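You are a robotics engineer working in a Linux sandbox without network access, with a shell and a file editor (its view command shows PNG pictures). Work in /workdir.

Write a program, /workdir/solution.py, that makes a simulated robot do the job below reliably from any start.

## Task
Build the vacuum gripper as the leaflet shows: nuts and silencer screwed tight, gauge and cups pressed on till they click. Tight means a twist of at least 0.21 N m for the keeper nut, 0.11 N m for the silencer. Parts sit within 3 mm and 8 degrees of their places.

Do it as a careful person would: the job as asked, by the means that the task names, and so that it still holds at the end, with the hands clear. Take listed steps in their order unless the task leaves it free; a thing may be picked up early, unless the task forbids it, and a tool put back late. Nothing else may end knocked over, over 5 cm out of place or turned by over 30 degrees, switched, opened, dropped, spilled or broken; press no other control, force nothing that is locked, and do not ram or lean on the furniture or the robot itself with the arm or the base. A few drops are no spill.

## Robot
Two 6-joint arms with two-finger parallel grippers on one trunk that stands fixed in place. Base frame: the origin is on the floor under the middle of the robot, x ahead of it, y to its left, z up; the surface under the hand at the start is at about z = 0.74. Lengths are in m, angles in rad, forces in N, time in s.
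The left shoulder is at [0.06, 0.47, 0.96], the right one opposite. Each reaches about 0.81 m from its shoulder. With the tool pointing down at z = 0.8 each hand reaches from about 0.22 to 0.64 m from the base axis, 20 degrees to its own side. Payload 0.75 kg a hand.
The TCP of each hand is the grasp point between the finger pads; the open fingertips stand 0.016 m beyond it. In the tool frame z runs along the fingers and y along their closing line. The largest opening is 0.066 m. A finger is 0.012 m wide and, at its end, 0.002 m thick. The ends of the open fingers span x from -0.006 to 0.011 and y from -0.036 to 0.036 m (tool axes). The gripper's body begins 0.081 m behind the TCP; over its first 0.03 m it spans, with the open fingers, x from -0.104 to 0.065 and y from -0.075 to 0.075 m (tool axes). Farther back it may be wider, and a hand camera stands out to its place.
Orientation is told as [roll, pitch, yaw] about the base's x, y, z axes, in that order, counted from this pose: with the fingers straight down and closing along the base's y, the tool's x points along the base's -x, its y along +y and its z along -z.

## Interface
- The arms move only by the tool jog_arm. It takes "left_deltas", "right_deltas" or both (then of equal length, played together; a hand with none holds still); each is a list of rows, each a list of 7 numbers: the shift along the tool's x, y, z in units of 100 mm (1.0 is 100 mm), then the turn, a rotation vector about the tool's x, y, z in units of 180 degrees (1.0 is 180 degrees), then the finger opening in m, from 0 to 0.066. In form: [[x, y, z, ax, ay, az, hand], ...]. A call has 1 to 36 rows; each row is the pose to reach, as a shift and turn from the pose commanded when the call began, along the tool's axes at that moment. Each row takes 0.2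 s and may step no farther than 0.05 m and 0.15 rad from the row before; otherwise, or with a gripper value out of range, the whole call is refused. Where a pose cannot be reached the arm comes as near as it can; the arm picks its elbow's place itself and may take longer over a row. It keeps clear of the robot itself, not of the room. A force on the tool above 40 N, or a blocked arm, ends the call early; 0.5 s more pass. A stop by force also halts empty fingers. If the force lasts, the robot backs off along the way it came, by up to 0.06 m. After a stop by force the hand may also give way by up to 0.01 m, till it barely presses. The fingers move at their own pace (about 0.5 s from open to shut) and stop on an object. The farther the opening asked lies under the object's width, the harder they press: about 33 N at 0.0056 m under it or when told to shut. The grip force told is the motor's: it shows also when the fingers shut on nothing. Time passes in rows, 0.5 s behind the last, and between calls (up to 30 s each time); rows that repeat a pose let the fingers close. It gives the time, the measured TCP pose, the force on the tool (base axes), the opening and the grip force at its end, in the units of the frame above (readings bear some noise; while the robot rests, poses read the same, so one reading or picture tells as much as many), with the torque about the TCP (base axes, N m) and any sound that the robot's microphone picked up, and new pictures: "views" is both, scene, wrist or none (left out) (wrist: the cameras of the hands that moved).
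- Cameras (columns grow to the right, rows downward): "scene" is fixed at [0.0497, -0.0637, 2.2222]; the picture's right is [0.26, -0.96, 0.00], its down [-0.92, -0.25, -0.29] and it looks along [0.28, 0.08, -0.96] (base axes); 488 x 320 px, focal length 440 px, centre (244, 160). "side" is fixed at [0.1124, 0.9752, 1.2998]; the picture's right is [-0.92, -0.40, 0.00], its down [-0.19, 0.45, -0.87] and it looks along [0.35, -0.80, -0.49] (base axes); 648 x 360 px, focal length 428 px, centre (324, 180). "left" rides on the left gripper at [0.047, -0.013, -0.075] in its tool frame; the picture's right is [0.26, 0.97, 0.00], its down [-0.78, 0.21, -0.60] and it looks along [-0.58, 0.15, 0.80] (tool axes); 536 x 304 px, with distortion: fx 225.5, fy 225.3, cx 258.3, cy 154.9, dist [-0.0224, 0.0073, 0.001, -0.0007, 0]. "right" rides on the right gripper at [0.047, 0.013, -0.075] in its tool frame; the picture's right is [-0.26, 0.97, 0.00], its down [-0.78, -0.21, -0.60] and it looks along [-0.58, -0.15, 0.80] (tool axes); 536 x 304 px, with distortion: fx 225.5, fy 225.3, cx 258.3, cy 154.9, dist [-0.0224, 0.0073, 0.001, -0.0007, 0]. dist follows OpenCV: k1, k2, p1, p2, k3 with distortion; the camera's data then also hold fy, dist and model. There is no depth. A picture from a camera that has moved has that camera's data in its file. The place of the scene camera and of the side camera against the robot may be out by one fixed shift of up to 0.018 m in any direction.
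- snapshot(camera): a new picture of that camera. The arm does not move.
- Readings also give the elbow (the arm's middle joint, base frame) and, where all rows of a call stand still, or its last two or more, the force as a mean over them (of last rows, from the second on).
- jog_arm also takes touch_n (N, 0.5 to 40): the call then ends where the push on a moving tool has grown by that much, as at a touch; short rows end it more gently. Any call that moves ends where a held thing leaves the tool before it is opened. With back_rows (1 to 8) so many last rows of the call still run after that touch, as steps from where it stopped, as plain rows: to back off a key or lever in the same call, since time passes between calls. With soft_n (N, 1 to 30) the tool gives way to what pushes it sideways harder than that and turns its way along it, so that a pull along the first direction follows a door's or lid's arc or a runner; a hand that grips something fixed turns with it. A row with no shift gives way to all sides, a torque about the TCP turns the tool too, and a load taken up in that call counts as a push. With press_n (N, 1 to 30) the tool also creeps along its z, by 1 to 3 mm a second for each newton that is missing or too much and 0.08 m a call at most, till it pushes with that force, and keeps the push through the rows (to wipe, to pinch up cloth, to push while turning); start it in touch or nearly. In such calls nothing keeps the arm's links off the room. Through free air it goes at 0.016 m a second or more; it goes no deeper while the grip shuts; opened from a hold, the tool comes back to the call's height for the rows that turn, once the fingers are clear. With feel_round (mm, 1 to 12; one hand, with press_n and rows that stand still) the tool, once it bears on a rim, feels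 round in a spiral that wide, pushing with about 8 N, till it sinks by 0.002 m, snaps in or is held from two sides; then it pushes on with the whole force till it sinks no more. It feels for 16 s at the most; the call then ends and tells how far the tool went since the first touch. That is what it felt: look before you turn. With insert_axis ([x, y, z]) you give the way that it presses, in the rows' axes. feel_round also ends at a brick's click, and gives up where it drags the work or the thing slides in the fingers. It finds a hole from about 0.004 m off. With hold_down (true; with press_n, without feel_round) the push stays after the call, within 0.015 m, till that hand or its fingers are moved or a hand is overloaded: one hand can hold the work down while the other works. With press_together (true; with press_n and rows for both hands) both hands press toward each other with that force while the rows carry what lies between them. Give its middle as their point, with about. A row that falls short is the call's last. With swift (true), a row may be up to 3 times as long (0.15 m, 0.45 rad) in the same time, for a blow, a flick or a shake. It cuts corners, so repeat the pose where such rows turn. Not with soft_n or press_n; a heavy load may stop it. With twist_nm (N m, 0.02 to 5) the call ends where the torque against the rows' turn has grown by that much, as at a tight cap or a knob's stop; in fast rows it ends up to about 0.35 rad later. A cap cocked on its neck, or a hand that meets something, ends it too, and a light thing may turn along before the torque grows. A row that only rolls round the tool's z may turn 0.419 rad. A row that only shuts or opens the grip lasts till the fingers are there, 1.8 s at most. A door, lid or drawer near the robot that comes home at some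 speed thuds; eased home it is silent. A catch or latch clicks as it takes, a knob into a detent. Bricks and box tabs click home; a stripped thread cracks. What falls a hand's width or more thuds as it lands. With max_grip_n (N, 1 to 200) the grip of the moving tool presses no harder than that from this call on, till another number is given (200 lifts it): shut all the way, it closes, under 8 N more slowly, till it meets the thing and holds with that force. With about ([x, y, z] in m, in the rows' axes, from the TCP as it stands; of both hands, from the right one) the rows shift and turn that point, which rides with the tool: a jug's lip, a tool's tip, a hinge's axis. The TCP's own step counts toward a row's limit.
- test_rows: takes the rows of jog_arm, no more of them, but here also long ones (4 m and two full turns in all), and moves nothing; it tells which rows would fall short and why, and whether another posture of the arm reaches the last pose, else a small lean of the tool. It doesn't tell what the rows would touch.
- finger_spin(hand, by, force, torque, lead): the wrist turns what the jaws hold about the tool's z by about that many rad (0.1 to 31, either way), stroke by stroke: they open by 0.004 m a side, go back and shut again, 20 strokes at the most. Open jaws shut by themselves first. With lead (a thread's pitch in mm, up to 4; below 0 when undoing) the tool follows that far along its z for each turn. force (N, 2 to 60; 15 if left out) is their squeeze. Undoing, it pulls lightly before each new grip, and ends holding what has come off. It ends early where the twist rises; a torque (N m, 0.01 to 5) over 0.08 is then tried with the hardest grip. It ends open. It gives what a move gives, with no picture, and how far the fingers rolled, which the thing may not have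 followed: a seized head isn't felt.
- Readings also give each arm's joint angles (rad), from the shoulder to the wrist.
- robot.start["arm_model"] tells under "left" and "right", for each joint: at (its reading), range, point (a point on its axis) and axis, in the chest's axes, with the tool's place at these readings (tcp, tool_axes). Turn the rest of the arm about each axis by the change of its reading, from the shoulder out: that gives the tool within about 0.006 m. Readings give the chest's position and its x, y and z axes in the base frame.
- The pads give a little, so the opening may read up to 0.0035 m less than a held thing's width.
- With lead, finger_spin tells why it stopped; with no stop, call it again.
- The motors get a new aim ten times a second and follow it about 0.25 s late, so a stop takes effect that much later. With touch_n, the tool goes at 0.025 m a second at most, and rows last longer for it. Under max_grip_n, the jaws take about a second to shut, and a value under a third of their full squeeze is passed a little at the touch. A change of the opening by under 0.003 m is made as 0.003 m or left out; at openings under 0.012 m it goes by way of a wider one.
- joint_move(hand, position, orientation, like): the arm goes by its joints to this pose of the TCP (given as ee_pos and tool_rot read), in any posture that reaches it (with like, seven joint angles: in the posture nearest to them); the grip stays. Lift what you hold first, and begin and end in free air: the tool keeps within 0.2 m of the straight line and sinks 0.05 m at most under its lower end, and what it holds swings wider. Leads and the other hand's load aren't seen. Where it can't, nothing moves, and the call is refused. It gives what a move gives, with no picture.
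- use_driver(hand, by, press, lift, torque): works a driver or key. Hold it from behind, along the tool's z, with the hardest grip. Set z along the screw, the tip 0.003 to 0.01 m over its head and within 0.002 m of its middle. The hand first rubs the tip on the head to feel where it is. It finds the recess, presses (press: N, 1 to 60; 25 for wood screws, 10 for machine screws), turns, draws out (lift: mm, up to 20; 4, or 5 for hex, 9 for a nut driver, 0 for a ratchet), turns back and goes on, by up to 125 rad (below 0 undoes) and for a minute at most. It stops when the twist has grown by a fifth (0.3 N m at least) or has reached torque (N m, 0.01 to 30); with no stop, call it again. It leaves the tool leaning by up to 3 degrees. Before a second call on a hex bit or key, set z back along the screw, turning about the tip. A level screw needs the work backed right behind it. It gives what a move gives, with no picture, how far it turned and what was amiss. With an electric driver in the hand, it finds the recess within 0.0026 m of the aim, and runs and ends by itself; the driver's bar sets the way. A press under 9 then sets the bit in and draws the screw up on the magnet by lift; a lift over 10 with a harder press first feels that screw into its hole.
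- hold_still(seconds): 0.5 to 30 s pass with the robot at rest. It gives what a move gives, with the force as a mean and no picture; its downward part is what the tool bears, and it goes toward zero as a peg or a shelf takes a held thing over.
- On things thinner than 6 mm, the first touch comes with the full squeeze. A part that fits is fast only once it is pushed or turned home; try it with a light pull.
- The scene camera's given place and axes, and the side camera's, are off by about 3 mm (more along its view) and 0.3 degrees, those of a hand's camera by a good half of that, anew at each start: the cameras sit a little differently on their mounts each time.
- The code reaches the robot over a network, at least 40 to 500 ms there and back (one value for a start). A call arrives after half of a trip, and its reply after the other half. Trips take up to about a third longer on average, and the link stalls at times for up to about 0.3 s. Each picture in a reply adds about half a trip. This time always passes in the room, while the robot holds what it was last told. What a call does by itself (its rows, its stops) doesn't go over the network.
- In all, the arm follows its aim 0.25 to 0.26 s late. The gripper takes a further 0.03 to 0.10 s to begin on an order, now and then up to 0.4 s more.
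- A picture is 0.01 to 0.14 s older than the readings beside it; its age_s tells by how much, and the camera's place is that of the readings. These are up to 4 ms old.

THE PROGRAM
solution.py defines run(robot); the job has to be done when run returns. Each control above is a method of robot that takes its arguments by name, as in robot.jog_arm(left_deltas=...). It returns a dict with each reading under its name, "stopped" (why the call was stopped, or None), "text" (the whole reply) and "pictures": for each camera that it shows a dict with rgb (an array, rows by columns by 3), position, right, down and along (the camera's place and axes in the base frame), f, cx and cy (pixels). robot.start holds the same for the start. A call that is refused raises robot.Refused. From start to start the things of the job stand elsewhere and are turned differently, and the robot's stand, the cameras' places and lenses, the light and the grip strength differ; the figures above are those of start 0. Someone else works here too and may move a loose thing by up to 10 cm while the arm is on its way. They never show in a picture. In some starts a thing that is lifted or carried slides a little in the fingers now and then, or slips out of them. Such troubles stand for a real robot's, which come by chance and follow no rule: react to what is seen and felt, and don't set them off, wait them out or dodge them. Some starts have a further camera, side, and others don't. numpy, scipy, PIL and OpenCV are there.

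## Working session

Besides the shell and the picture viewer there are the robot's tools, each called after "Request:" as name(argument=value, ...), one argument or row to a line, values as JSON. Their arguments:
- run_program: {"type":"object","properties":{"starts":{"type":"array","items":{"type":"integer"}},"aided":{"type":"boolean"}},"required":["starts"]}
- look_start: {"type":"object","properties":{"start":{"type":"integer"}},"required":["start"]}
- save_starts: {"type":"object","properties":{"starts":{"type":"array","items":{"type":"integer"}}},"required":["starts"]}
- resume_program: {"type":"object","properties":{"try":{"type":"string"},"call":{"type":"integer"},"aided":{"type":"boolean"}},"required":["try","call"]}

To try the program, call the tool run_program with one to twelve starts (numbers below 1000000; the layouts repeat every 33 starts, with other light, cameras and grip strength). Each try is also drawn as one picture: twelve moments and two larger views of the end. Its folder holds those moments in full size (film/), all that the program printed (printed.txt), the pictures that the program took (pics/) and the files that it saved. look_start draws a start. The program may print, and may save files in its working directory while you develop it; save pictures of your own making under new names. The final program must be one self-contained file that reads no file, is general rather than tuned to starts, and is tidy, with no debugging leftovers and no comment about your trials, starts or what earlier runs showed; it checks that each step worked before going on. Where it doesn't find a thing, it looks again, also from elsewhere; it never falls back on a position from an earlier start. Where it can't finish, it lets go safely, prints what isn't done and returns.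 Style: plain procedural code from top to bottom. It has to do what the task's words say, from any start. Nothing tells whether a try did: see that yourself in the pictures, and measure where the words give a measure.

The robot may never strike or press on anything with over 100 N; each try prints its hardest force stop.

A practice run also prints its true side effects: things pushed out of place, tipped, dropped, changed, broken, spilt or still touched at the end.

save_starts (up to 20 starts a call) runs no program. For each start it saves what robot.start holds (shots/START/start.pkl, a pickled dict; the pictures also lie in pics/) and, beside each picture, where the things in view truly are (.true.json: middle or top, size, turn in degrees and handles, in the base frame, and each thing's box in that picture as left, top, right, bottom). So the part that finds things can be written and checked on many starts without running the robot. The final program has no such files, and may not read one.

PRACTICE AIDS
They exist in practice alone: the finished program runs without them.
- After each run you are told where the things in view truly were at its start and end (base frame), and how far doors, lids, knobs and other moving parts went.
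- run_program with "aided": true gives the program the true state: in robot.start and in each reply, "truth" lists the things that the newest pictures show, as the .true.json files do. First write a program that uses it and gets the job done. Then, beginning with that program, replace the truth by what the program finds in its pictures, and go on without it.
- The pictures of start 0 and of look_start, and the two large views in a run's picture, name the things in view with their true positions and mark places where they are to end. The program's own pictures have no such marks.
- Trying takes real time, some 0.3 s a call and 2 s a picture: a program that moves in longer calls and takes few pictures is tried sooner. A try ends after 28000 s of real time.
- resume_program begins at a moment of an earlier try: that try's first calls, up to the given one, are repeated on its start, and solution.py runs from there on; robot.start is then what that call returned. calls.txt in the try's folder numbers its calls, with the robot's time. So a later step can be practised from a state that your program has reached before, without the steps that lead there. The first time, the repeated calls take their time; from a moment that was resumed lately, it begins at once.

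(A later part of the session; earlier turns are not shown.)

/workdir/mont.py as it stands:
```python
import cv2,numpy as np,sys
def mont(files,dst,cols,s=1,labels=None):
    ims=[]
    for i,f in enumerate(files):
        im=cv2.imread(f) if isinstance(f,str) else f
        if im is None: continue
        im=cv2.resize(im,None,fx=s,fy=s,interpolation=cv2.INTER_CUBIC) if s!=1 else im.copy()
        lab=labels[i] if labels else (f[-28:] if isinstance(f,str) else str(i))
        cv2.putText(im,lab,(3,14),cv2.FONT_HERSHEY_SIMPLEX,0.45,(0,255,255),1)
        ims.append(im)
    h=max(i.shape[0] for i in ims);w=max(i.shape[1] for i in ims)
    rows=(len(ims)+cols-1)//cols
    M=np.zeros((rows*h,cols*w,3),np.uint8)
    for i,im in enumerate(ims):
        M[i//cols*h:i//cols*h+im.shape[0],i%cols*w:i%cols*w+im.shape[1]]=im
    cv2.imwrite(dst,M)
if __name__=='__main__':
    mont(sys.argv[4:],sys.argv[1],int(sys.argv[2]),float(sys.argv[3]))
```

View /workdir/runs/040_start532/film.png

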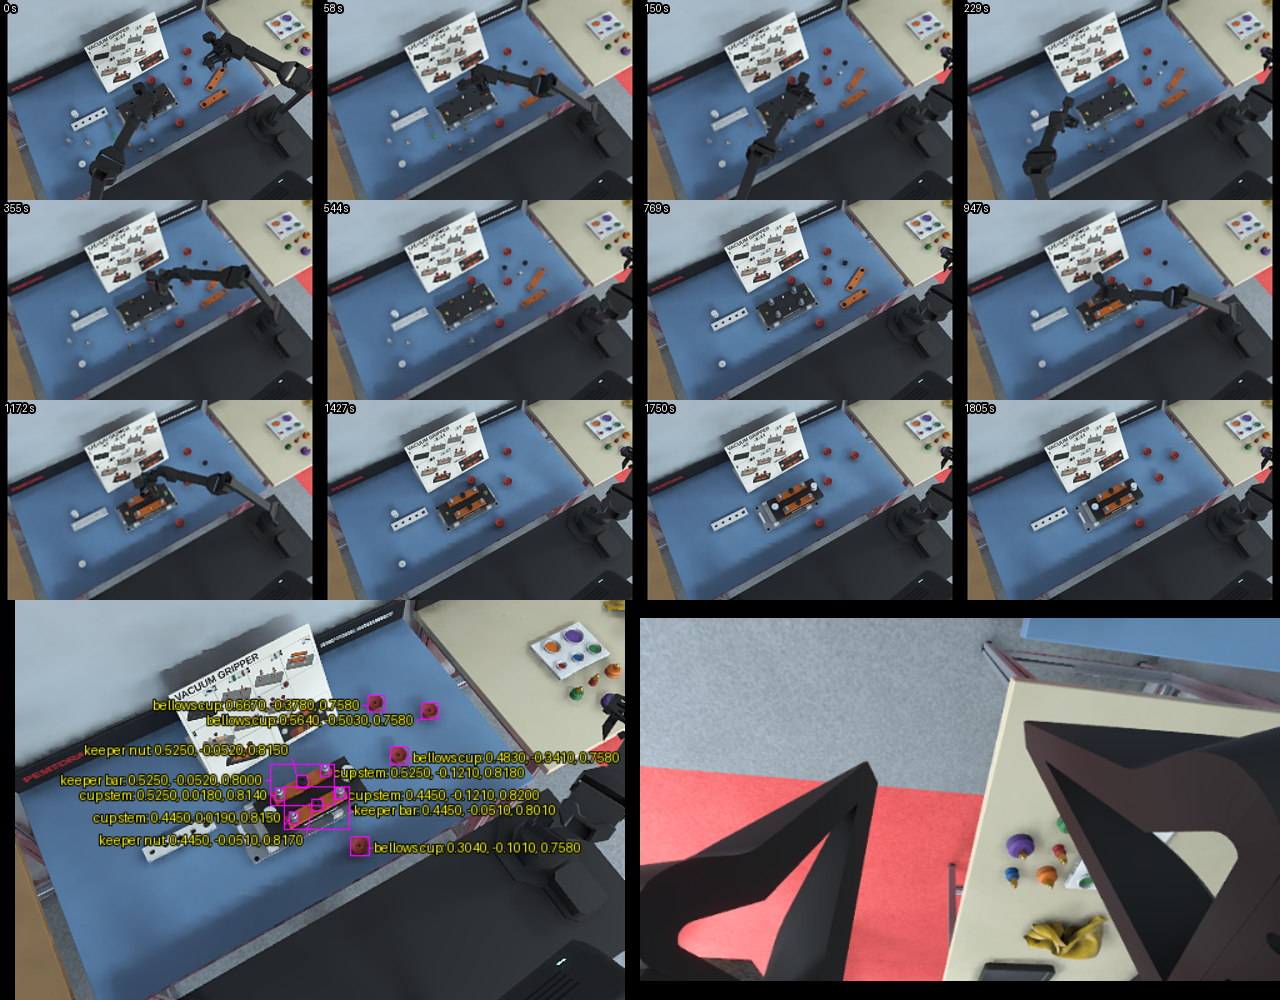

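```bash
cd /workdir; python - <<'E'
import cv2,sys,glob
from mont import mont
P='/workdir/runs/040_start532/pics/'
ns=[916,921,923,932,934,938,941,944,950,959,965,972]
mont([(255*(cv2.imread(glob.glob(P+'%03d_*.png'%n)[0])/255.)**0.7).astype('uint8') for n in ns],'/workdir/v/m.png',3,1,[str(n) for n in ns])
E
sed -n '860,912p' runs/040_start532/calls.txt | awk '{printf "%s %s %s; ", $1,$2,substr($4,1,4)}'; grep -h "PULL" runs/02[5-8]*/notes.txt runs/03[12]*/notes.txt | cut -c12-150 | sort -k3 -n | awk 'NR%8==0' | tail -40
```

```text
860 1561.8 jog_; 861 1562.1 snap; 862 1564.1 jog_; 863 1564.4 snap; 864 1566.3 jog_; 865 1566.6 snap; 866 1569.1 jog_; 867 1570.5 jog_; 868 1571.6 jog_; 869 1572.6 jog_; 870 1573.7 jog_; 871 1574.7 jog_; 872 1583.7 jog_; 873 1585.1 jog_; 874 1585.4 snap; 875 1587.3 jog_; 876 1587.6 snap; 877 1589.9 jog_; 878 1591.9 jog_; 879 1593.3 jog_; 880 1593.6 snap; 881 1595.6 jog_; 882 1597.0 jog_; 883 1597.3 snap; 884 1599.2 jog_; 885 1600.6 jog_; 886 1600.9 snap; 887 1602.8 jog_; 888 1604.2 jog_; 889 1604.5 snap; 890 1606.6 jog_; 891 1608.0 jog_; 892 1608.3 snap; 893 1610.2 jog_; 894 1611.6 jog_; 895 1611.9 snap; 896 1614.0 jog_; 897 1615.4 jog_; 898 1615.7 snap; 899 1618.0 jog_; 900 1619.4 jog_; 901 1619.7 snap; 902 1621.8 jog_; 903 1623.2 jog_; 904 1623.5 snap; 905 1625.4 jog_; 906 1626.8 jog_; 907 1627.1 snap; 908 1629.0 jog_; 909 1630.5 jog_; 910 1631.9 jog_; 911 1637.3 jog_; 912 1637.6 snap; 571 PULL -0.4 from 6.3 arc 1.4 F [18.0, 20.0, -9.0] M [-0.16, -0.09, -0.1] op 28.9 
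643 PULL -0.0 seen 18.4 to 18.6 from 5.1 arc 3.8 F [-4.0, -1.0, -21.0] M [-0.32, -0.29, 0.07] op 28.1 
678 PULL 0.3 seen 18.5 to 18.6 from 4.7 arc 1.7 F [-8.0, -13.0, -22.0] M [0.32, -0.33, -0.05] op 28.1 
691 PULL 0.6 seen 19.7 to 19.8 from 6.5 arc 1.4 F [1.0, -4.0, -15.0] M [0.42, -0.37, 0.15] op 28.1 
756 PULL 1.1 seen 6.8 to 7.1 from 6.3 arc 1.9 F [-2.0, -1.0, -14.0] M [-0.39, -0.15, 0.0] op 31.4 
804 PULL 1.8 from 3.1 arc 1.4 F [-10.0, 8.0, -12.0] M [-0.4, -0.13, 0.14] op 31.9 
602 PULL 2.7 seen 18.6 to 20.6 from 4.7 arc 2.8 F [-17.0, 10.0, -19.0] M [-0.32, -0.39, 0.02] op 28.4 
```

View /workdir/v/m.png

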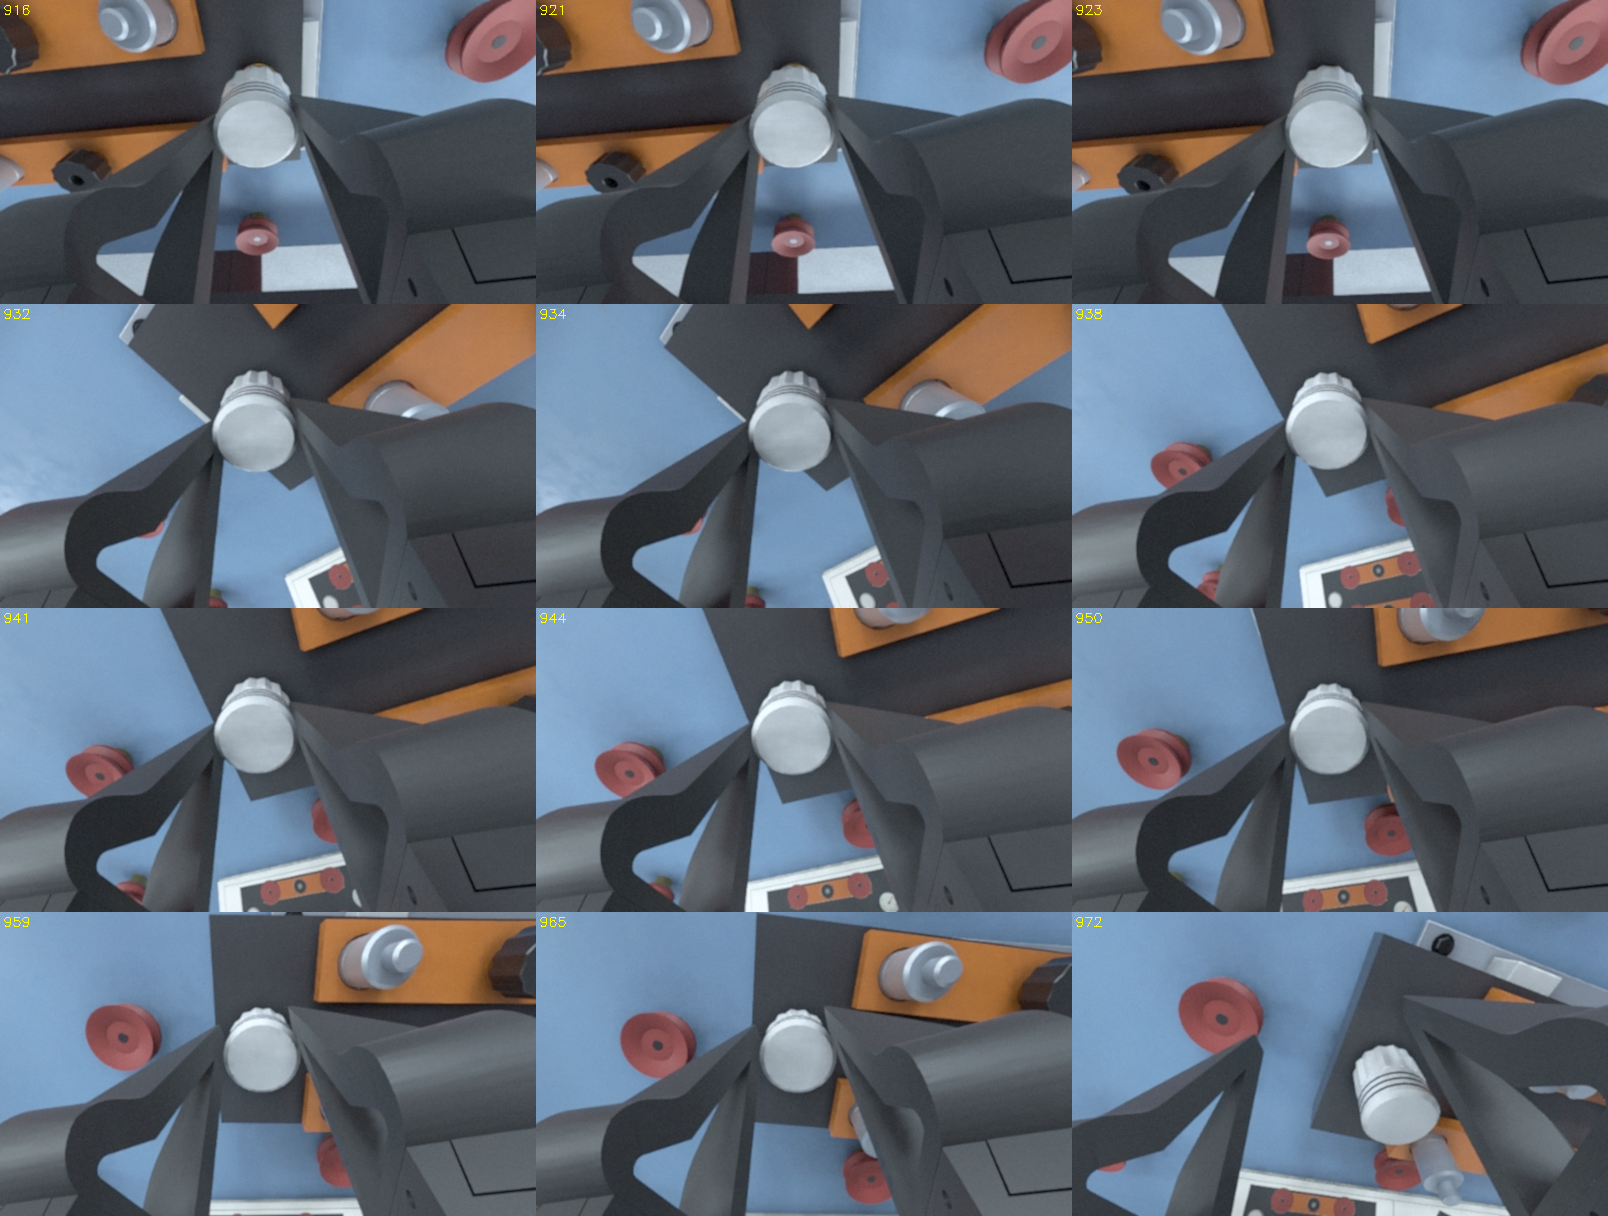

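```bash
cd /workdir && ls && wc -l src/*.py solution.py && cmp solution.py final_e.py && cat src/i_fit.py
```

```text
__pycache__
blk.py
build.py
bundle.py
cal1.py
cal2.py
cal3.py
cal4.py
cal5.py
cal6.py
cal7.py
col1.py
col2.py
colours.pkl
core.py
d520.py
dbar.py
dev.py
dev1.py
ds.py
ed.py
ev.py
exp.py
fake.py
final_a.py
final_b.py
final_c.py
final_d.py
final_e.py
geo.py
hooks.py
kin.py
lg.py
mc.py
mc2.py
mont.py
obs.py
op.py
peek.py
pics
pl.py
plates.pkl
plot.py
q.py
rc.py
redo.py
rep.py
runs
sh.py
shots
smoke.sh
sol_dev.py
solution.py
src
src_b
src_c
src_d
src_e
start0
sv.py
tight.py
topple.py
tr.sh
up.py
v
vis.py
worlds.pkl
worlds.py
xlib.py
   184 src/a_base.py
   141 src/b_shapes.py
   210 src/c_edges.py
   102 src/ca_colour.py
   129 src/d_motion.py
   101 src/e_calibrate.py
   448 src/f_plan.py
   275 src/g_survey.py
   178 src/h_handle.py
   281 src/i_fit.py
   193 src/j_job.py
  2229 solution.py
  4471 total
# ------------------------------------------------------- pushing and screwing

PUSH = {"loose": 8, "tight": 16, "snap": 24, "thread": 4}
PITCH = {"nut": 0.00125, "silencer": 0.0015}
TWIST = {"nut": 0.3, "silencer": 0.2}
SWAY = 0.0025 * np.array([(1, 0, 0), (-1, 0, 0), (0, 1, 0), (0, -1, 0), (0, 0, 0)])


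def offer(arm, local):
    """Looks at the held part and the plate; gives the part's pose, the pose that it is to have, and whether both were seen."""
    view, kind = look(arm), arm["held"]["kind"]
    held = sight_held(view)
    T = inverse(arm["mount"]) @ arm["in hand"]
    found = sight_plate(view, [(shape, T @ place) for shape, place in kind["model"]] + loose_bodies(view))
    show(view, [(kind["model"], T)] + ([(built_shapes(), found["T"])] if found else []), "offer")  # dev
    goal, T = held_pose(arm) @ inverse(view["T"] @ T) @ world["plate"] @ local, held_pose(arm)
    if kind["round"]:
        goal = goal @ pose(np.zeros(3), about_z(yaw_of(inverse(goal) @ T)))
    say("offer", fs(found), "miss", mm(goal[:3, 3] - T[:3, 3]), "turn", mm(turn_vector(goal[:3, :3] @ T[:3, :3].T), 0), truth_of(kind["name"], T[:3, 3]))  # dev
    return T, goal, np.array([bool(held), bool(found)])


def line_up(arm, frame):
    """Brings the held part to just above where it enters its seat, frame; gives the tool's pose for the part when home."""
    kind, local = arm["held"]["kind"], inverse(world["plate"]) @ frame
    rise, slack = (0.018, 0.035) if kind["round"] else (0.028, 0.012)
    travel(arm, solve(arm, shifted(frame, (kind["entry"] + rise) * UP) @ inverse(arm["in hand"])))
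    sightings = np.zeros(2)
    for k in range(10):
        T, goal, seen = offer(arm, local)
        sightings += seen
        if k > 0 and not sightings.all():
            raise Trouble("the %s is not seen" % ("plate" if sightings[0] else kind["name"]))
        if k > 2 and (T - goal)[2, 3] > kind["entry"] + rise + 0.007:
            raise Trouble("the %s is held up over its place" % kind["name"])
        if rise < 0.004 and np.linalg.norm((goal - T)[:2, 3]) < 0.0005 + 0.0001 * max(0, k - 4):
            break
        turning = k < 6 and apart(T, goal)[1] > slack * (1 if rise > 0.01 and k < 3 else 2.5)
        rise = max(rise, 0.012) if turning else 0.008 if rise > 0.01 else 0.003
        steer(arm, shifted(goal, (kind["entry"] + rise) * UP) @ inverse(arm["in hand"]), arm["in hand"][:3, 3], 0 if turning else 1)
    return shifted(hand_pose(arm), (goal - held_pose(arm))[:3, 3])


def height_over(arm, home):
    return apply(hand_pose(arm), GRIP)[2] - apply(home, GRIP)[2]


def press(arm, home, force, limit, depth, sways=0):
    """Sinks along the upright line through the tool's pose home, pushing from force up to limit (N) where it is held up, till it is
    depth below home or clicks; then eases off. Up to sways times it sways to all sides and begins anew, which frees a part jammed askew."""
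    trim, height, still, world["heard"] = np.zeros(3), height_over(arm, home), 0, ""
    swayed, lead, off = math.inf, 0.003, (apply(hand_pose(arm), GRIP) - apply(home, GRIP)) * [1, 1, 0]
    for _ in range(40 + 4 * sways):
        trim = np.clip(trim - 0.5 * off, -lead, lead)
        T = shifted(home, (height - 0.0015) * UP + trim)
        swaying = still and sways and (height < swayed - 0.0005 or height > 0.002)
        if swaying:
            sways, swayed, still = sways - 1, height, -1
            reply = bear(arm, [shifted(T, d) for d in np.repeat(SWAY, 2, 0)], 0.85 * force)
            say("sway")  # dev
        else:
            reply = bear(arm, [T], force)
        sunk, height = height - height_over(arm, home), height_over(arm, home)
        off = (apply(hand_pose(arm), GRIP) - apply(home, GRIP)) * [1, 1, 0]
        say("press %.1f h" % force, mm(height), "d", change(shifted(home, height * UP), hand_pose(arm)), *forces(arm))  # dev
        still = still + 1 if sunk < 0.0004 and force >= limit else 0
        if reply["stopped"] or height < -depth or still > 1 or clicked() or np.linalg.norm(off) > (0.005 if force > 9 else 0.008):
            break
        force = min(limit, force + float(np.clip(2.5 - 1000 * sunk, -1, 2.5)) + 0.1 * force * (sunk < 0.0004))
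        if swaying and height > 0.003 and sunk < 0.001:
            force, lead = 0.4 * limit, 0.005
    if not reply["stopped"] and limit > 5:
        bear(arm, [shifted(home, height * UP)] * 2, -1)


def clicked():
    return "snap" in world["heard"] or "click" in world["heard"]


def catches(arm, home):
    """Lowers a held bar onto the stems in two steps; gives whether it tips in the fingers at both, as it does when caught at one end."""
    for height in (0.029, 0.023):
        before, onto = arm["in hand"], shifted(home, height * UP)
        if height_over(arm, onto) > 0.002:
            press(arm, onto, 3.0, PUSH["loose"], -0.001)
        sight_held(look(arm))
        say("TIP", mm(apart(before, arm["in hand"])[1], 0), "h", mm(height_over(arm, home)))  # dev
        if apart(before, arm["in hand"])[1] < 0.035:
            return False
    return True


def push_in(arm, home):
    """Pushes the held part as far home as the grip allows, or to where its thread begins; gives whether it went in."""
    part, foot = arm["held"], arm["in hand"][:3, 3]
    joint, entry, bar = part["kind"]["joint"], part["kind"]["entry"], not part["kind"]["round"]
    last = {"loose": 0.002, "thread": 0.009}.get(joint, entry - 0.003)
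    for height in (max(entry - 0.007, last), last):
        if height_over(arm, home) > height + 0.002:
            slide(arm, (height - height_over(arm, home)) * UP, foot, 0.02, rest=1, free=False)
            say("entered", mm(height), mm(height_over(arm, home)), *forces(arm))  # dev
        if bar and catches(arm, home):
            return False
        if bar or (joint in ("loose", "thread") and height_over(arm, home) > height + 0.004):
            break
    press(arm, home, 3.0, PUSH[joint], {"tight": -0.001, "loose": 0.0}.get(joint, 0.002))
    part["fast"] = clicked()
    return part["fast"] or height_over(arm, home) < last + 0.001 * (joint == "loose")


def push_top(arm, part, local, firmness=1.0):
    """From just above a part that stands in its seat, pushes it home with the shut fingertips on its top."""
    kind, seat = part["kind"], world["plate"] @ local
    tip = np.array([0.0025 - 0.006 * np.clip(hand_pose(arm)[2, 0] / 0.15, -1, 1), 0, 0.016])
    set_grip(arm, 0)
    slide(arm, apply(part["T"], (kind["height"] + 0.002) * UP) - apply(hand_pose(arm), tip), tip, rest=1)
    home = shifted(hand_pose(arm), apply(seat, kind["height"] * UP) - apply(hand_pose(arm), tip))
    press(arm, home, 4.0, firmness * {"loose": 10, "tight": 27, "snap": 31}[kind["joint"]], 0.007, 4)
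    part["fast"] = clicked() or abs(height_over(arm, home)) < 0.0035
    if part["fast"] and kind["joint"] == "snap" and not clicked():
        print("The %s is down, but no click was heard." % kind["name"])
    say("TOP", mm(height_over(arm, home)), clicked())  # dev
    part["T"] = shifted(seat, max(0.0, height_over(arm, home)) * UP)
    anchor(arm)
    slide(arm, 0.015 * UP, GRIP, 0.06)
    set_grip(arm, kind["width"] + 0.02)
    sight_seated(arm, part, local)


def swing(arm, T, axis, angle, sink=0.0, pace=0.135, **options):
    """Turns the tool from T about the upright through axis while it sinks."""
    n = int(abs(angle) / pace) + 2
    steps = np.minimum(np.minimum(np.arange(n) + 0.6, n - np.arange(n) - 0.4), 1)
    path = [solve(arm, nudged(T, s * np.array([0, 0, -sink, 0, 0, angle]), axis)) for s in np.cumsum(steps) / steps.sum()]
    return follow(arm, [q for q in path if q is not None] or [arm["q"] + arm["offsets"]], **options)


def seen_height(arm):
    """How high the hand's camera sees the held part over the plate; nan where the plate is not seen."""
    view, T = look(arm), inverse(arm["mount"]) @ arm["in hand"]
    found = fit_plate(view, [(shape, T @ place) for shape, place in arm["held"]["kind"]["model"]] + loose_bodies(view))
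    return (inverse(found["T"]) @ T)[2, 3] if found else math.nan


def start_thread(arm, home, seat):
    """Gives the held part a first turn on its thread; gives whether it then withstands a light pull."""
    kind = arm["held"]["kind"]
    arc = arc_of(arm, kind, seat, arm["in hand"], blocks())[0]
    start, axis = shifted(home, height_over(arm, home) * UP), (home @ arm["in hand"])[:3, 3]
    swing(arm, start, axis, -arc, pace=0.1, free=False, push=4, twist_nm=TWIST[kind["name"]])
    T, before = hand_pose(arm), seen_height(arm)
    bear(arm, [shifted(T, 0.006 * UP)] * 3, 0)
    say("PULL", mm(height_over(arm, T)), "seen %.1f" % (1000 * before), "to %.1f" % (1000 * seen_height(arm)), "from", mm(height_over(arm, home) - height_over(arm, T)), "arc %.1f" % arc, *forces(arm))  # dev
    return not (height_over(arm, T) > 0.0025 and seen_height(arm) > before + 0.0032)


def draw_out(arm, home):
    """Lifts the held part off its seat; gives whether it came along."""
    try:
        slide(arm, (arm["held"]["kind"]["entry"] + 0.012 - height_over(arm, home)) * UP, GRIP, 0.04)
    except Trouble:
        return False
    return True


def seat_held(arm, seat):
    """Brings the held part into its seat and lets it go there. A bar gets one try only, since drawing it off may take a stem along."""
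    part = arm["held"]
    kind, local = part["kind"], inverse(world["plate"]) @ seat
    for attempt in range(3 if kind["round"] else 1):
        seat = world["plate"] @ local
        put = seat_stances(arm, kind, seat, [(0.0, arm["in hand"])], blocks()).get(0)
        if not put:
            raise Trouble("the %s cannot be seated as it lies in the hand" % kind["name"])
        home = line_up(arm, put[1])
        went_in, height = push_in(arm, home), height_over(arm, home)
        if went_in and (kind["joint"] != "thread" or start_thread(arm, home, seat) or attempt == 2):
            break
        say("NOT IN")  # dev
        if not draw_out(arm, home):
            break
    else:
        raise Trouble("the %s does not go into its place" % kind["name"])
    let_go(arm, shifted(world["plate"] @ local, max(0.0, height) * UP), 0.008)
    if sight_seated(arm, part, local) and kind["joint"] in ("tight", "snap") and on_seat(part, seat) and not part["fast"]:
        push_top(arm, part, local)


def sight_seated(arm, part, local):
    """Looks at a part just let go on its seat, from elsewhere too if need be; gives whether the hand is still above it."""
    view = look(arm)
    sight_plate(view, loose_bodies(view))
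    found = sight_part(view, part, [part["T"], world["plate"] @ local], 0.001)
    if found:
        seen_at(part, found["place"])
    else:
        inspect(part)
    say("SEATED", part["kind"]["name"], part["T"] is not None and mm((inverse(world["plate"]) @ part["T"] - local)[:3, 3]), truth_of(part["kind"]["name"], (world["plate"] @ local)[:3, 3]))  # dev
    return bool(found)


def in_port(part, seat):
    """Whether a tight part is so deep in its port that a pull on it would lift the plate out of its cradle."""
    return part["kind"]["joint"] == "tight" and (part["T"] - seat)[2, 3] < part["kind"]["entry"] - 0.004


def on_seat(part, seat):
    """Whether a part stands over its seat, no higher than where it enters."""
    if part["T"] is None or not upright(part["T"]):
        return False
    x, y, z = apply(inverse(seat), part["T"][:3, 3])
    square = part["kind"]["round"] or abs(math.sin(yaw_of(part["T"]) - yaw_of(seat))) < 0.05
    return square and math.hypot(x, y) < (0.005 if in_port(part, seat) else 0.003) and -0.004 < z < part["kind"]["entry"] + 0.003


def is_home(part, seat, slack):
    return on_seat(part, seat) and part["T"][2, 3] < seat[2, 3] + slack and (part["kind"]["joint"] == "loose" or part["fast"])


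def push_again(part, seat, firmness):
    """Comes back to a part that stands too high in its seat, and pushes on its top."""
    kind, local, rows = part["kind"], inverse(world["plate"]) @ seat, blocks(part)
    grips = [(lean ** 2, grip_at([0, 0, kind["height"] + 0.01], lean)) for lean in LEANS]
    gets = [stances(arm, kind, seat, grips, -kind["width"], rows) for arm in world["arms"]]
    plan = cheapest(best_carry(arm, grips, get, get) for arm, get in zip(world["arms"], gets))
    if plan:
        approach(plan["arm"], part, pose(part["T"][:3, 3], plan["from"][:3, :3]), plan["grip"] @ at_mm(0, 0, -12))
        push_top(plan["arm"], part, local, firmness)


def screw_tight(part, seat):
    """Turns a part on its thread, stroke by stroke, till it stops two strokes in a row; gives whether it is down and tight."""
    kind, rows = part["kind"], blocks(part)
    pitch, twist = PITCH[kind["name"]] / (2 * math.pi), TWIST[kind["name"]]
    options = [(*arc_of(arm, kind, seat, grip, rows), cost + 0.5 * parked(arm), arm, grip)
               for arm in world["arms"] for cost, grip in grips_of(kind)]
    arc, frame, _, arm, grip = max(options, key=lambda option: option[0] - option[2] if option[0] else -math.inf)
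    if not arc:
        return False
    say("SCREW", arm["name"], "arc %.2f" % arc, "lean %.0f" % math.degrees(math.acos(min(1, -grip[2, 2]))))  # dev
    approach(arm, part, pose(part["T"][:3, 3], frame[:3, :3]), grip)
    tool_at = lambda angle: pose(part["T"][:3, 3], about_z(-angle) @ frame[:3, :3]) @ inverse(grip)
    easiest = min(np.arange(0, max(arc - 0.5, 0.01), 0.1), key=lambda angle: strain(arm, tool_at(angle + 0.25)))
    first, begin, total, looked, seated, stops = part["T"][2, 3], 0.0, 0.0, 0.0, 0.0, 0
    while total < 50:
        start, arm["grip"] = hand_pose(arm), 0.0
        stroke, pace = (min(arc, 0.5), 0.05) if stops else (arc, 0.135)
        reply = swing(arm, start, part["T"][:3, 3], -stroke, pitch * stroke, pace, free=False, push=2, wait=1 + stops, twist_nm=twist)
        turned = (yaw_of(start) - yaw_of(hand_pose(arm)) + 0.5) % (2 * math.pi) - 0.5
        gripped = abs(arm["opening"] - kind["width"]) < 0.005
        say("turned %.2f of %.2f total %.1f" % (turned, stroke, total + turned), *forces(arm))  # dev
        stops = stops + 1 if "torque" in (reply["stopped"] or "") else 0
        total += max(turned, 0.4)
        part["T"][2, 3] = max(seat[2, 3], part["T"][2, 3] - pitch * turned)
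        arm["grip"] = kind["width"] + 0.016
        if reply["stopped"]:
            set_grip(arm, arm["grip"])
            anchor(arm)
            slide(arm, apply(part["T"], [0, 0, kind["hold"]]) - apply(hand_pose(arm), GRIP), GRIP, rest=1)
        end, begin = begin + turned, easiest if stops else 0.0
        swing(arm, tool_at(end), part["T"][:3, 3], end - begin, wait=1)
        if total > looked + 3 or stops or not gripped:
            found = sight_part(look(arm), part, [part["T"]], 0.001)
            if found:
                part["T"][:3, 3] += 0.6 * (found["place"] - part["T"])[:3, 3]
                seated += (total - looked) * (part["T"][2, 3] < seat[2, 3] + 0.0007)
            elif not gripped:
                give_up_place(part)
                raise Trouble("the %s came off" % kind["name"])
            looked = total
            say("  at", mm((part["T"] - seat)[:3, 3]), "seated %.1f" % seated, truth_of(kind["name"], seat[:3, 3]))  # dev
        down = part["T"][2, 3] < seat[2, 3] + 0.0022
        if (stops > 1 and down) or stops > 3 or seated > 14 or (total > 16 and not down and part["T"][2, 3] > first - 0.0012):
            break
        miss = apply(part["T"], [0, 0, kind["hold"]]) - apply(hand_pose(arm), GRIP)
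        if np.linalg.norm(miss) > (0.0015 if stops else 0.003):
            slide(arm, miss, GRIP, rest=1)
    slide(arm, 0.03 * UP, GRIP, 0.06)
    if down and stops < 2 and seated > 14:
        print("The %s is down and as tight as the fingers can turn it." % kind["name"])
    return down and (stops > 1 or seated > 14)
```

```bash
cd /workdir && cat src/j_job.py
```

```text
# ------------------------------------------------------------------- the job

PLATE_VIEWS = [(-0.02, 0.03, 0.19, 0.0, 0.0), (0.0, 0.08, 0.09, 0.1, 0.9), (0.0, -0.03, 0.09, 0.3, -0.3), (-0.01, 0.09, 0.07, -0.1, -0.7)]


def learn(arm):
    """Looks at the plate from several sides, which tells how far the arm's readings are off; gives whether they agreed."""
    make_way(arm)
    for height in (0.0, 0.04, -0.02):
        seen, skin, rows = 0, hand_skin(OPEN), blocks()
        for x, y, z, lean, twist in PLATE_VIEWS:
            point = world["plate"][:3, 3] + [x, y * arm["side"], max(0.07, z + height)]
            inward = unit((arm["shoulder"] - point) * [1, 1, 0])
            poses = (pose(point + back * inward, hand_axes(bearing(arm, point) + twist * arm["side"], tilt))
                     for back in np.arange(0, 0.3, 0.02) for tilt in np.arange(lean, 0.46, 0.05))
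            T = next((T for T in poses if stance_cost(arm, T, skin, rows, 0.03) < 1.8), None)
            if T is not None:
                travel(arm, solve(arm, T))
                found = sight_plate(look(arm), tries=6)
                seen += bool(found)
                say("learn", arm["name"], fs(found), mm(arm["offsets"], 0), mm(world["plate"][:3, 3]))  # dev
        arm["learnt"] = seen > 2
        if arm["learnt"]:
            return True
        world["sightings"] = [sighting for sighting in world["sightings"] if sighting[0] is not arm]
        calibrate()
    return False


def get_ready(robot):
    """Finds the table and the plate, and sets both arms and the scene camera true by the plate."""
    world.update(robot=robot, arms=[make_arm(name, robot.start) for name in ("left", "right")], heard="",
                 sightings=[], errors=np.zeros(len(DOUBT)), doubt=np.diag(DOUBT ** 2), empty=[], handled=set(), leeway=0.0)
    world["parts"] = [{"kind": kind, "T": None, "hint": None, "seen": False, "dropped": False, "fast": False, "built": False}
                      for kind in KINDS.values() for _ in range(kind["count"])]
    for arm in world["arms"]:
        move(arm, [raised(arm, hand_pose(arm), 0.97), PARK])
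    for _ in range(3):
        view = take_picture("scene")
        find_table(view)
        plate = find_plate(view)
        if plate is not None:
            break
    else:
        raise Trouble("the plate is not found")
    view["T"] = shifted(view["T"], (PLATE_TOP - plate[2, 3]) * UP)
    world["plate"] = world["plate guess"] = pose([*plate[:2, 3], PLATE_TOP], plate[:3, :3])
    survey_scene(view)
    if not all(learn(arm) for arm in world["arms"]):
        raise Trouble("a hand's camera does not find the plate")
    world["shift"] = (world["plate"] - plate)[:3, 3]
    say("shift", mm(world["shift"]))  # dev


def astray(part, kind):
    """Whether a loose part lies, or was dropped and may lie, or stands on the plate while another kind is being fitted."""
    return part["T"] is not None and (not upright(part["T"]) or (part["dropped"] and not part["seen"])
                                      or (part["kind"] is not kind and floor_under(middle_of(part)) > TABLE))


def plan_tidying(kind):
    """A carry that sees to a stray part at once, before what is to be built bars the way to it."""
    for part in world["parts"]:
        if part["built"] or not astray(part, kind) or judged(part):
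            continue
        if not part["seen"]:
            inspect(part)
        if astray(part, kind):
            carry = plan_aside(part, part_blocks(part)) if upright(part["T"]) else plan_righting(part) or plan_rescue(part)
            if carry:
                return carry
            part["judged"] = part["T"].copy()
    return None


def next_carry(kind, seat):
    """What to carry next toward this seat: stray parts and one that stands on the plate come first, those hard to reach last."""
    carry = plan_tidying(kind)
    loose = [part for part in loose_parts(kind) if part["T"] is not None]
    in_the_way = [part for part in loose if floor_under(middle_of(part)) > TABLE][:1]
    loose = in_the_way or loose
    standing = [part for part in loose if upright(part["T"])]
    if carry is None and not in_the_way:
        carry = plan_ahead()
    if carry is None and standing:
        carry = plan_part(standing, seat)
    for part in loose:
        if carry is None and upright(part["T"]):
            carry = plan_nearer(part) if kind["round"] else plan_towing(part)
        elif carry is None and part["seen"]:
            carry = plan_righting(part) or plan_rescue(part)
    return carry or next(filter(None, map(plan_clearing, loose)), None)


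def work_on(kind, local, record):
    """Does the next thing needed for a seat on the plate; gives the part once it is home there."""
    seat = world["plate"] @ local
    part = next((part for part in loose_parts(kind) if on_seat(part, seat)), None)
    if part and not part["seen"]:
        inspect(part)
    elif part and kind["joint"] != "thread" and is_home(part, seat, 0.0029 if record["pushes"] else 0.002):
        return part
    elif part and (record["pushes"] < 2 or in_port(part, seat)):
        if kind["joint"] != "thread":
            push_again(part, seat, 1.1 + 0.1 * min(record["pushes"], 2))
        elif screw_tight(part, seat):
            return part
        record["pushes"] += 1
    else:
        carry, record["pushes"] = next_carry(kind, seat), 0
        if carry is None:
            world["leeway"] = 0.002 * min(record["misses"], 3)
            record["misses"] += 1
            for part in loose_parts(kind):
                if part["T"] is not None and not part["seen"]:
                    inspect(part)
            raise Trouble("no %s is found that can be taken" % kind["name"])
        say("PLAN", kind["name"], mm(local[:2, 3], 0), carry["arm"]["name"], carry.get("final", "tow"), round(carry["cost"], 2), "lean", round(math.degrees(math.acos(min(1, -carry["grip"][2, 2])))), "from", mm(carry["from"][:3, 3], 0), "to", carry["to"] is not None and mm(carry["to"][:3, 3], 0))  # dev
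        if "tow" in carry:
            tow(carry)
        elif carry["final"]:
            take(carry)
            seat_held(carry["arm"], seat)
        else:
            take(carry)
            put_away(carry["arm"]) if carry["to"] is None else set_down(carry["arm"], carry["to"])
    return None


def open_seats():
    """The seats that have no part yet, in the leaflet's order: each as the kind that it takes and its pose on the plate."""
    seats = [(KINDS[name], at_mm(x, y, KINDS[name]["seat"])) for name, places in STEPS for x, y in places]
    built = [part for part in world["parts"] if part["built"]]
    return [(kind, local) for kind, local in seats if not any(part["kind"] is kind and (part["seat"] == local).all() for part in built)]


def fill_seat(kind, local, look_round):
    """Fits a part of this kind at its place on the plate, with fresh starts after troubles, or stops where an earlier step
    turns out to be undone; gives whether the work can go on."""
    record = {"pushes": 0, "misses": 0}
    world["empty"], world["felt wrong"], world["leeway"] = [], [], 0.0
    for _ in range(24):
        try:
            if look_round:
                recover()
                survey(kind)
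            if open_seats()[0][0] is not kind:
                print("Going back: a %s has left its seat." % open_seats()[0][0]["name"])
                return True
            part, look_round = work_on(kind, local, record), any(part["T"] is None for part in loose_parts(kind))
            if part:
                part.update(T=world["plate"] @ local, seat=local, built=True)
                say("BUILT", kind["name"], mm(local[:2, 3], 0))  # dev
                return True
        except (Trouble, world["robot"].Refused) as trouble:
            print("Trying again: %s." % trouble)
            say("TROUBLE", trouble)  # dev
            look_round = True
        if record["misses"] > 4:
            break
    return False


def clear_hands():
    for _ in range(3):
        try:
            recover()
            return make_way()
        except (Trouble, world["robot"].Refused) as trouble:
            print("While clearing the hands: %s." % trouble)


def build():
    """Fills the open seats one by one, and looks over the table before each new kind of part."""
    last = None
    for _ in range(len(world["parts"]) + 10):
        seats = open_seats()
        if not seats or not fill_seat(*seats[0], seats[0][0] is not last):
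            return
        last = seats[0][0]


def run(robot):
    try:
        get_ready(robot)
    except (Trouble, robot.Refused) as trouble:
        print("Cannot begin: %s." % trouble)
    else:
        build()
    if "furniture" in world:
        clear_hands()
    left = ", ".join(kind["name"] for kind, _ in open_seats())
    print("Not fitted: %s." % left if left else "The vacuum gripper is built.")
```

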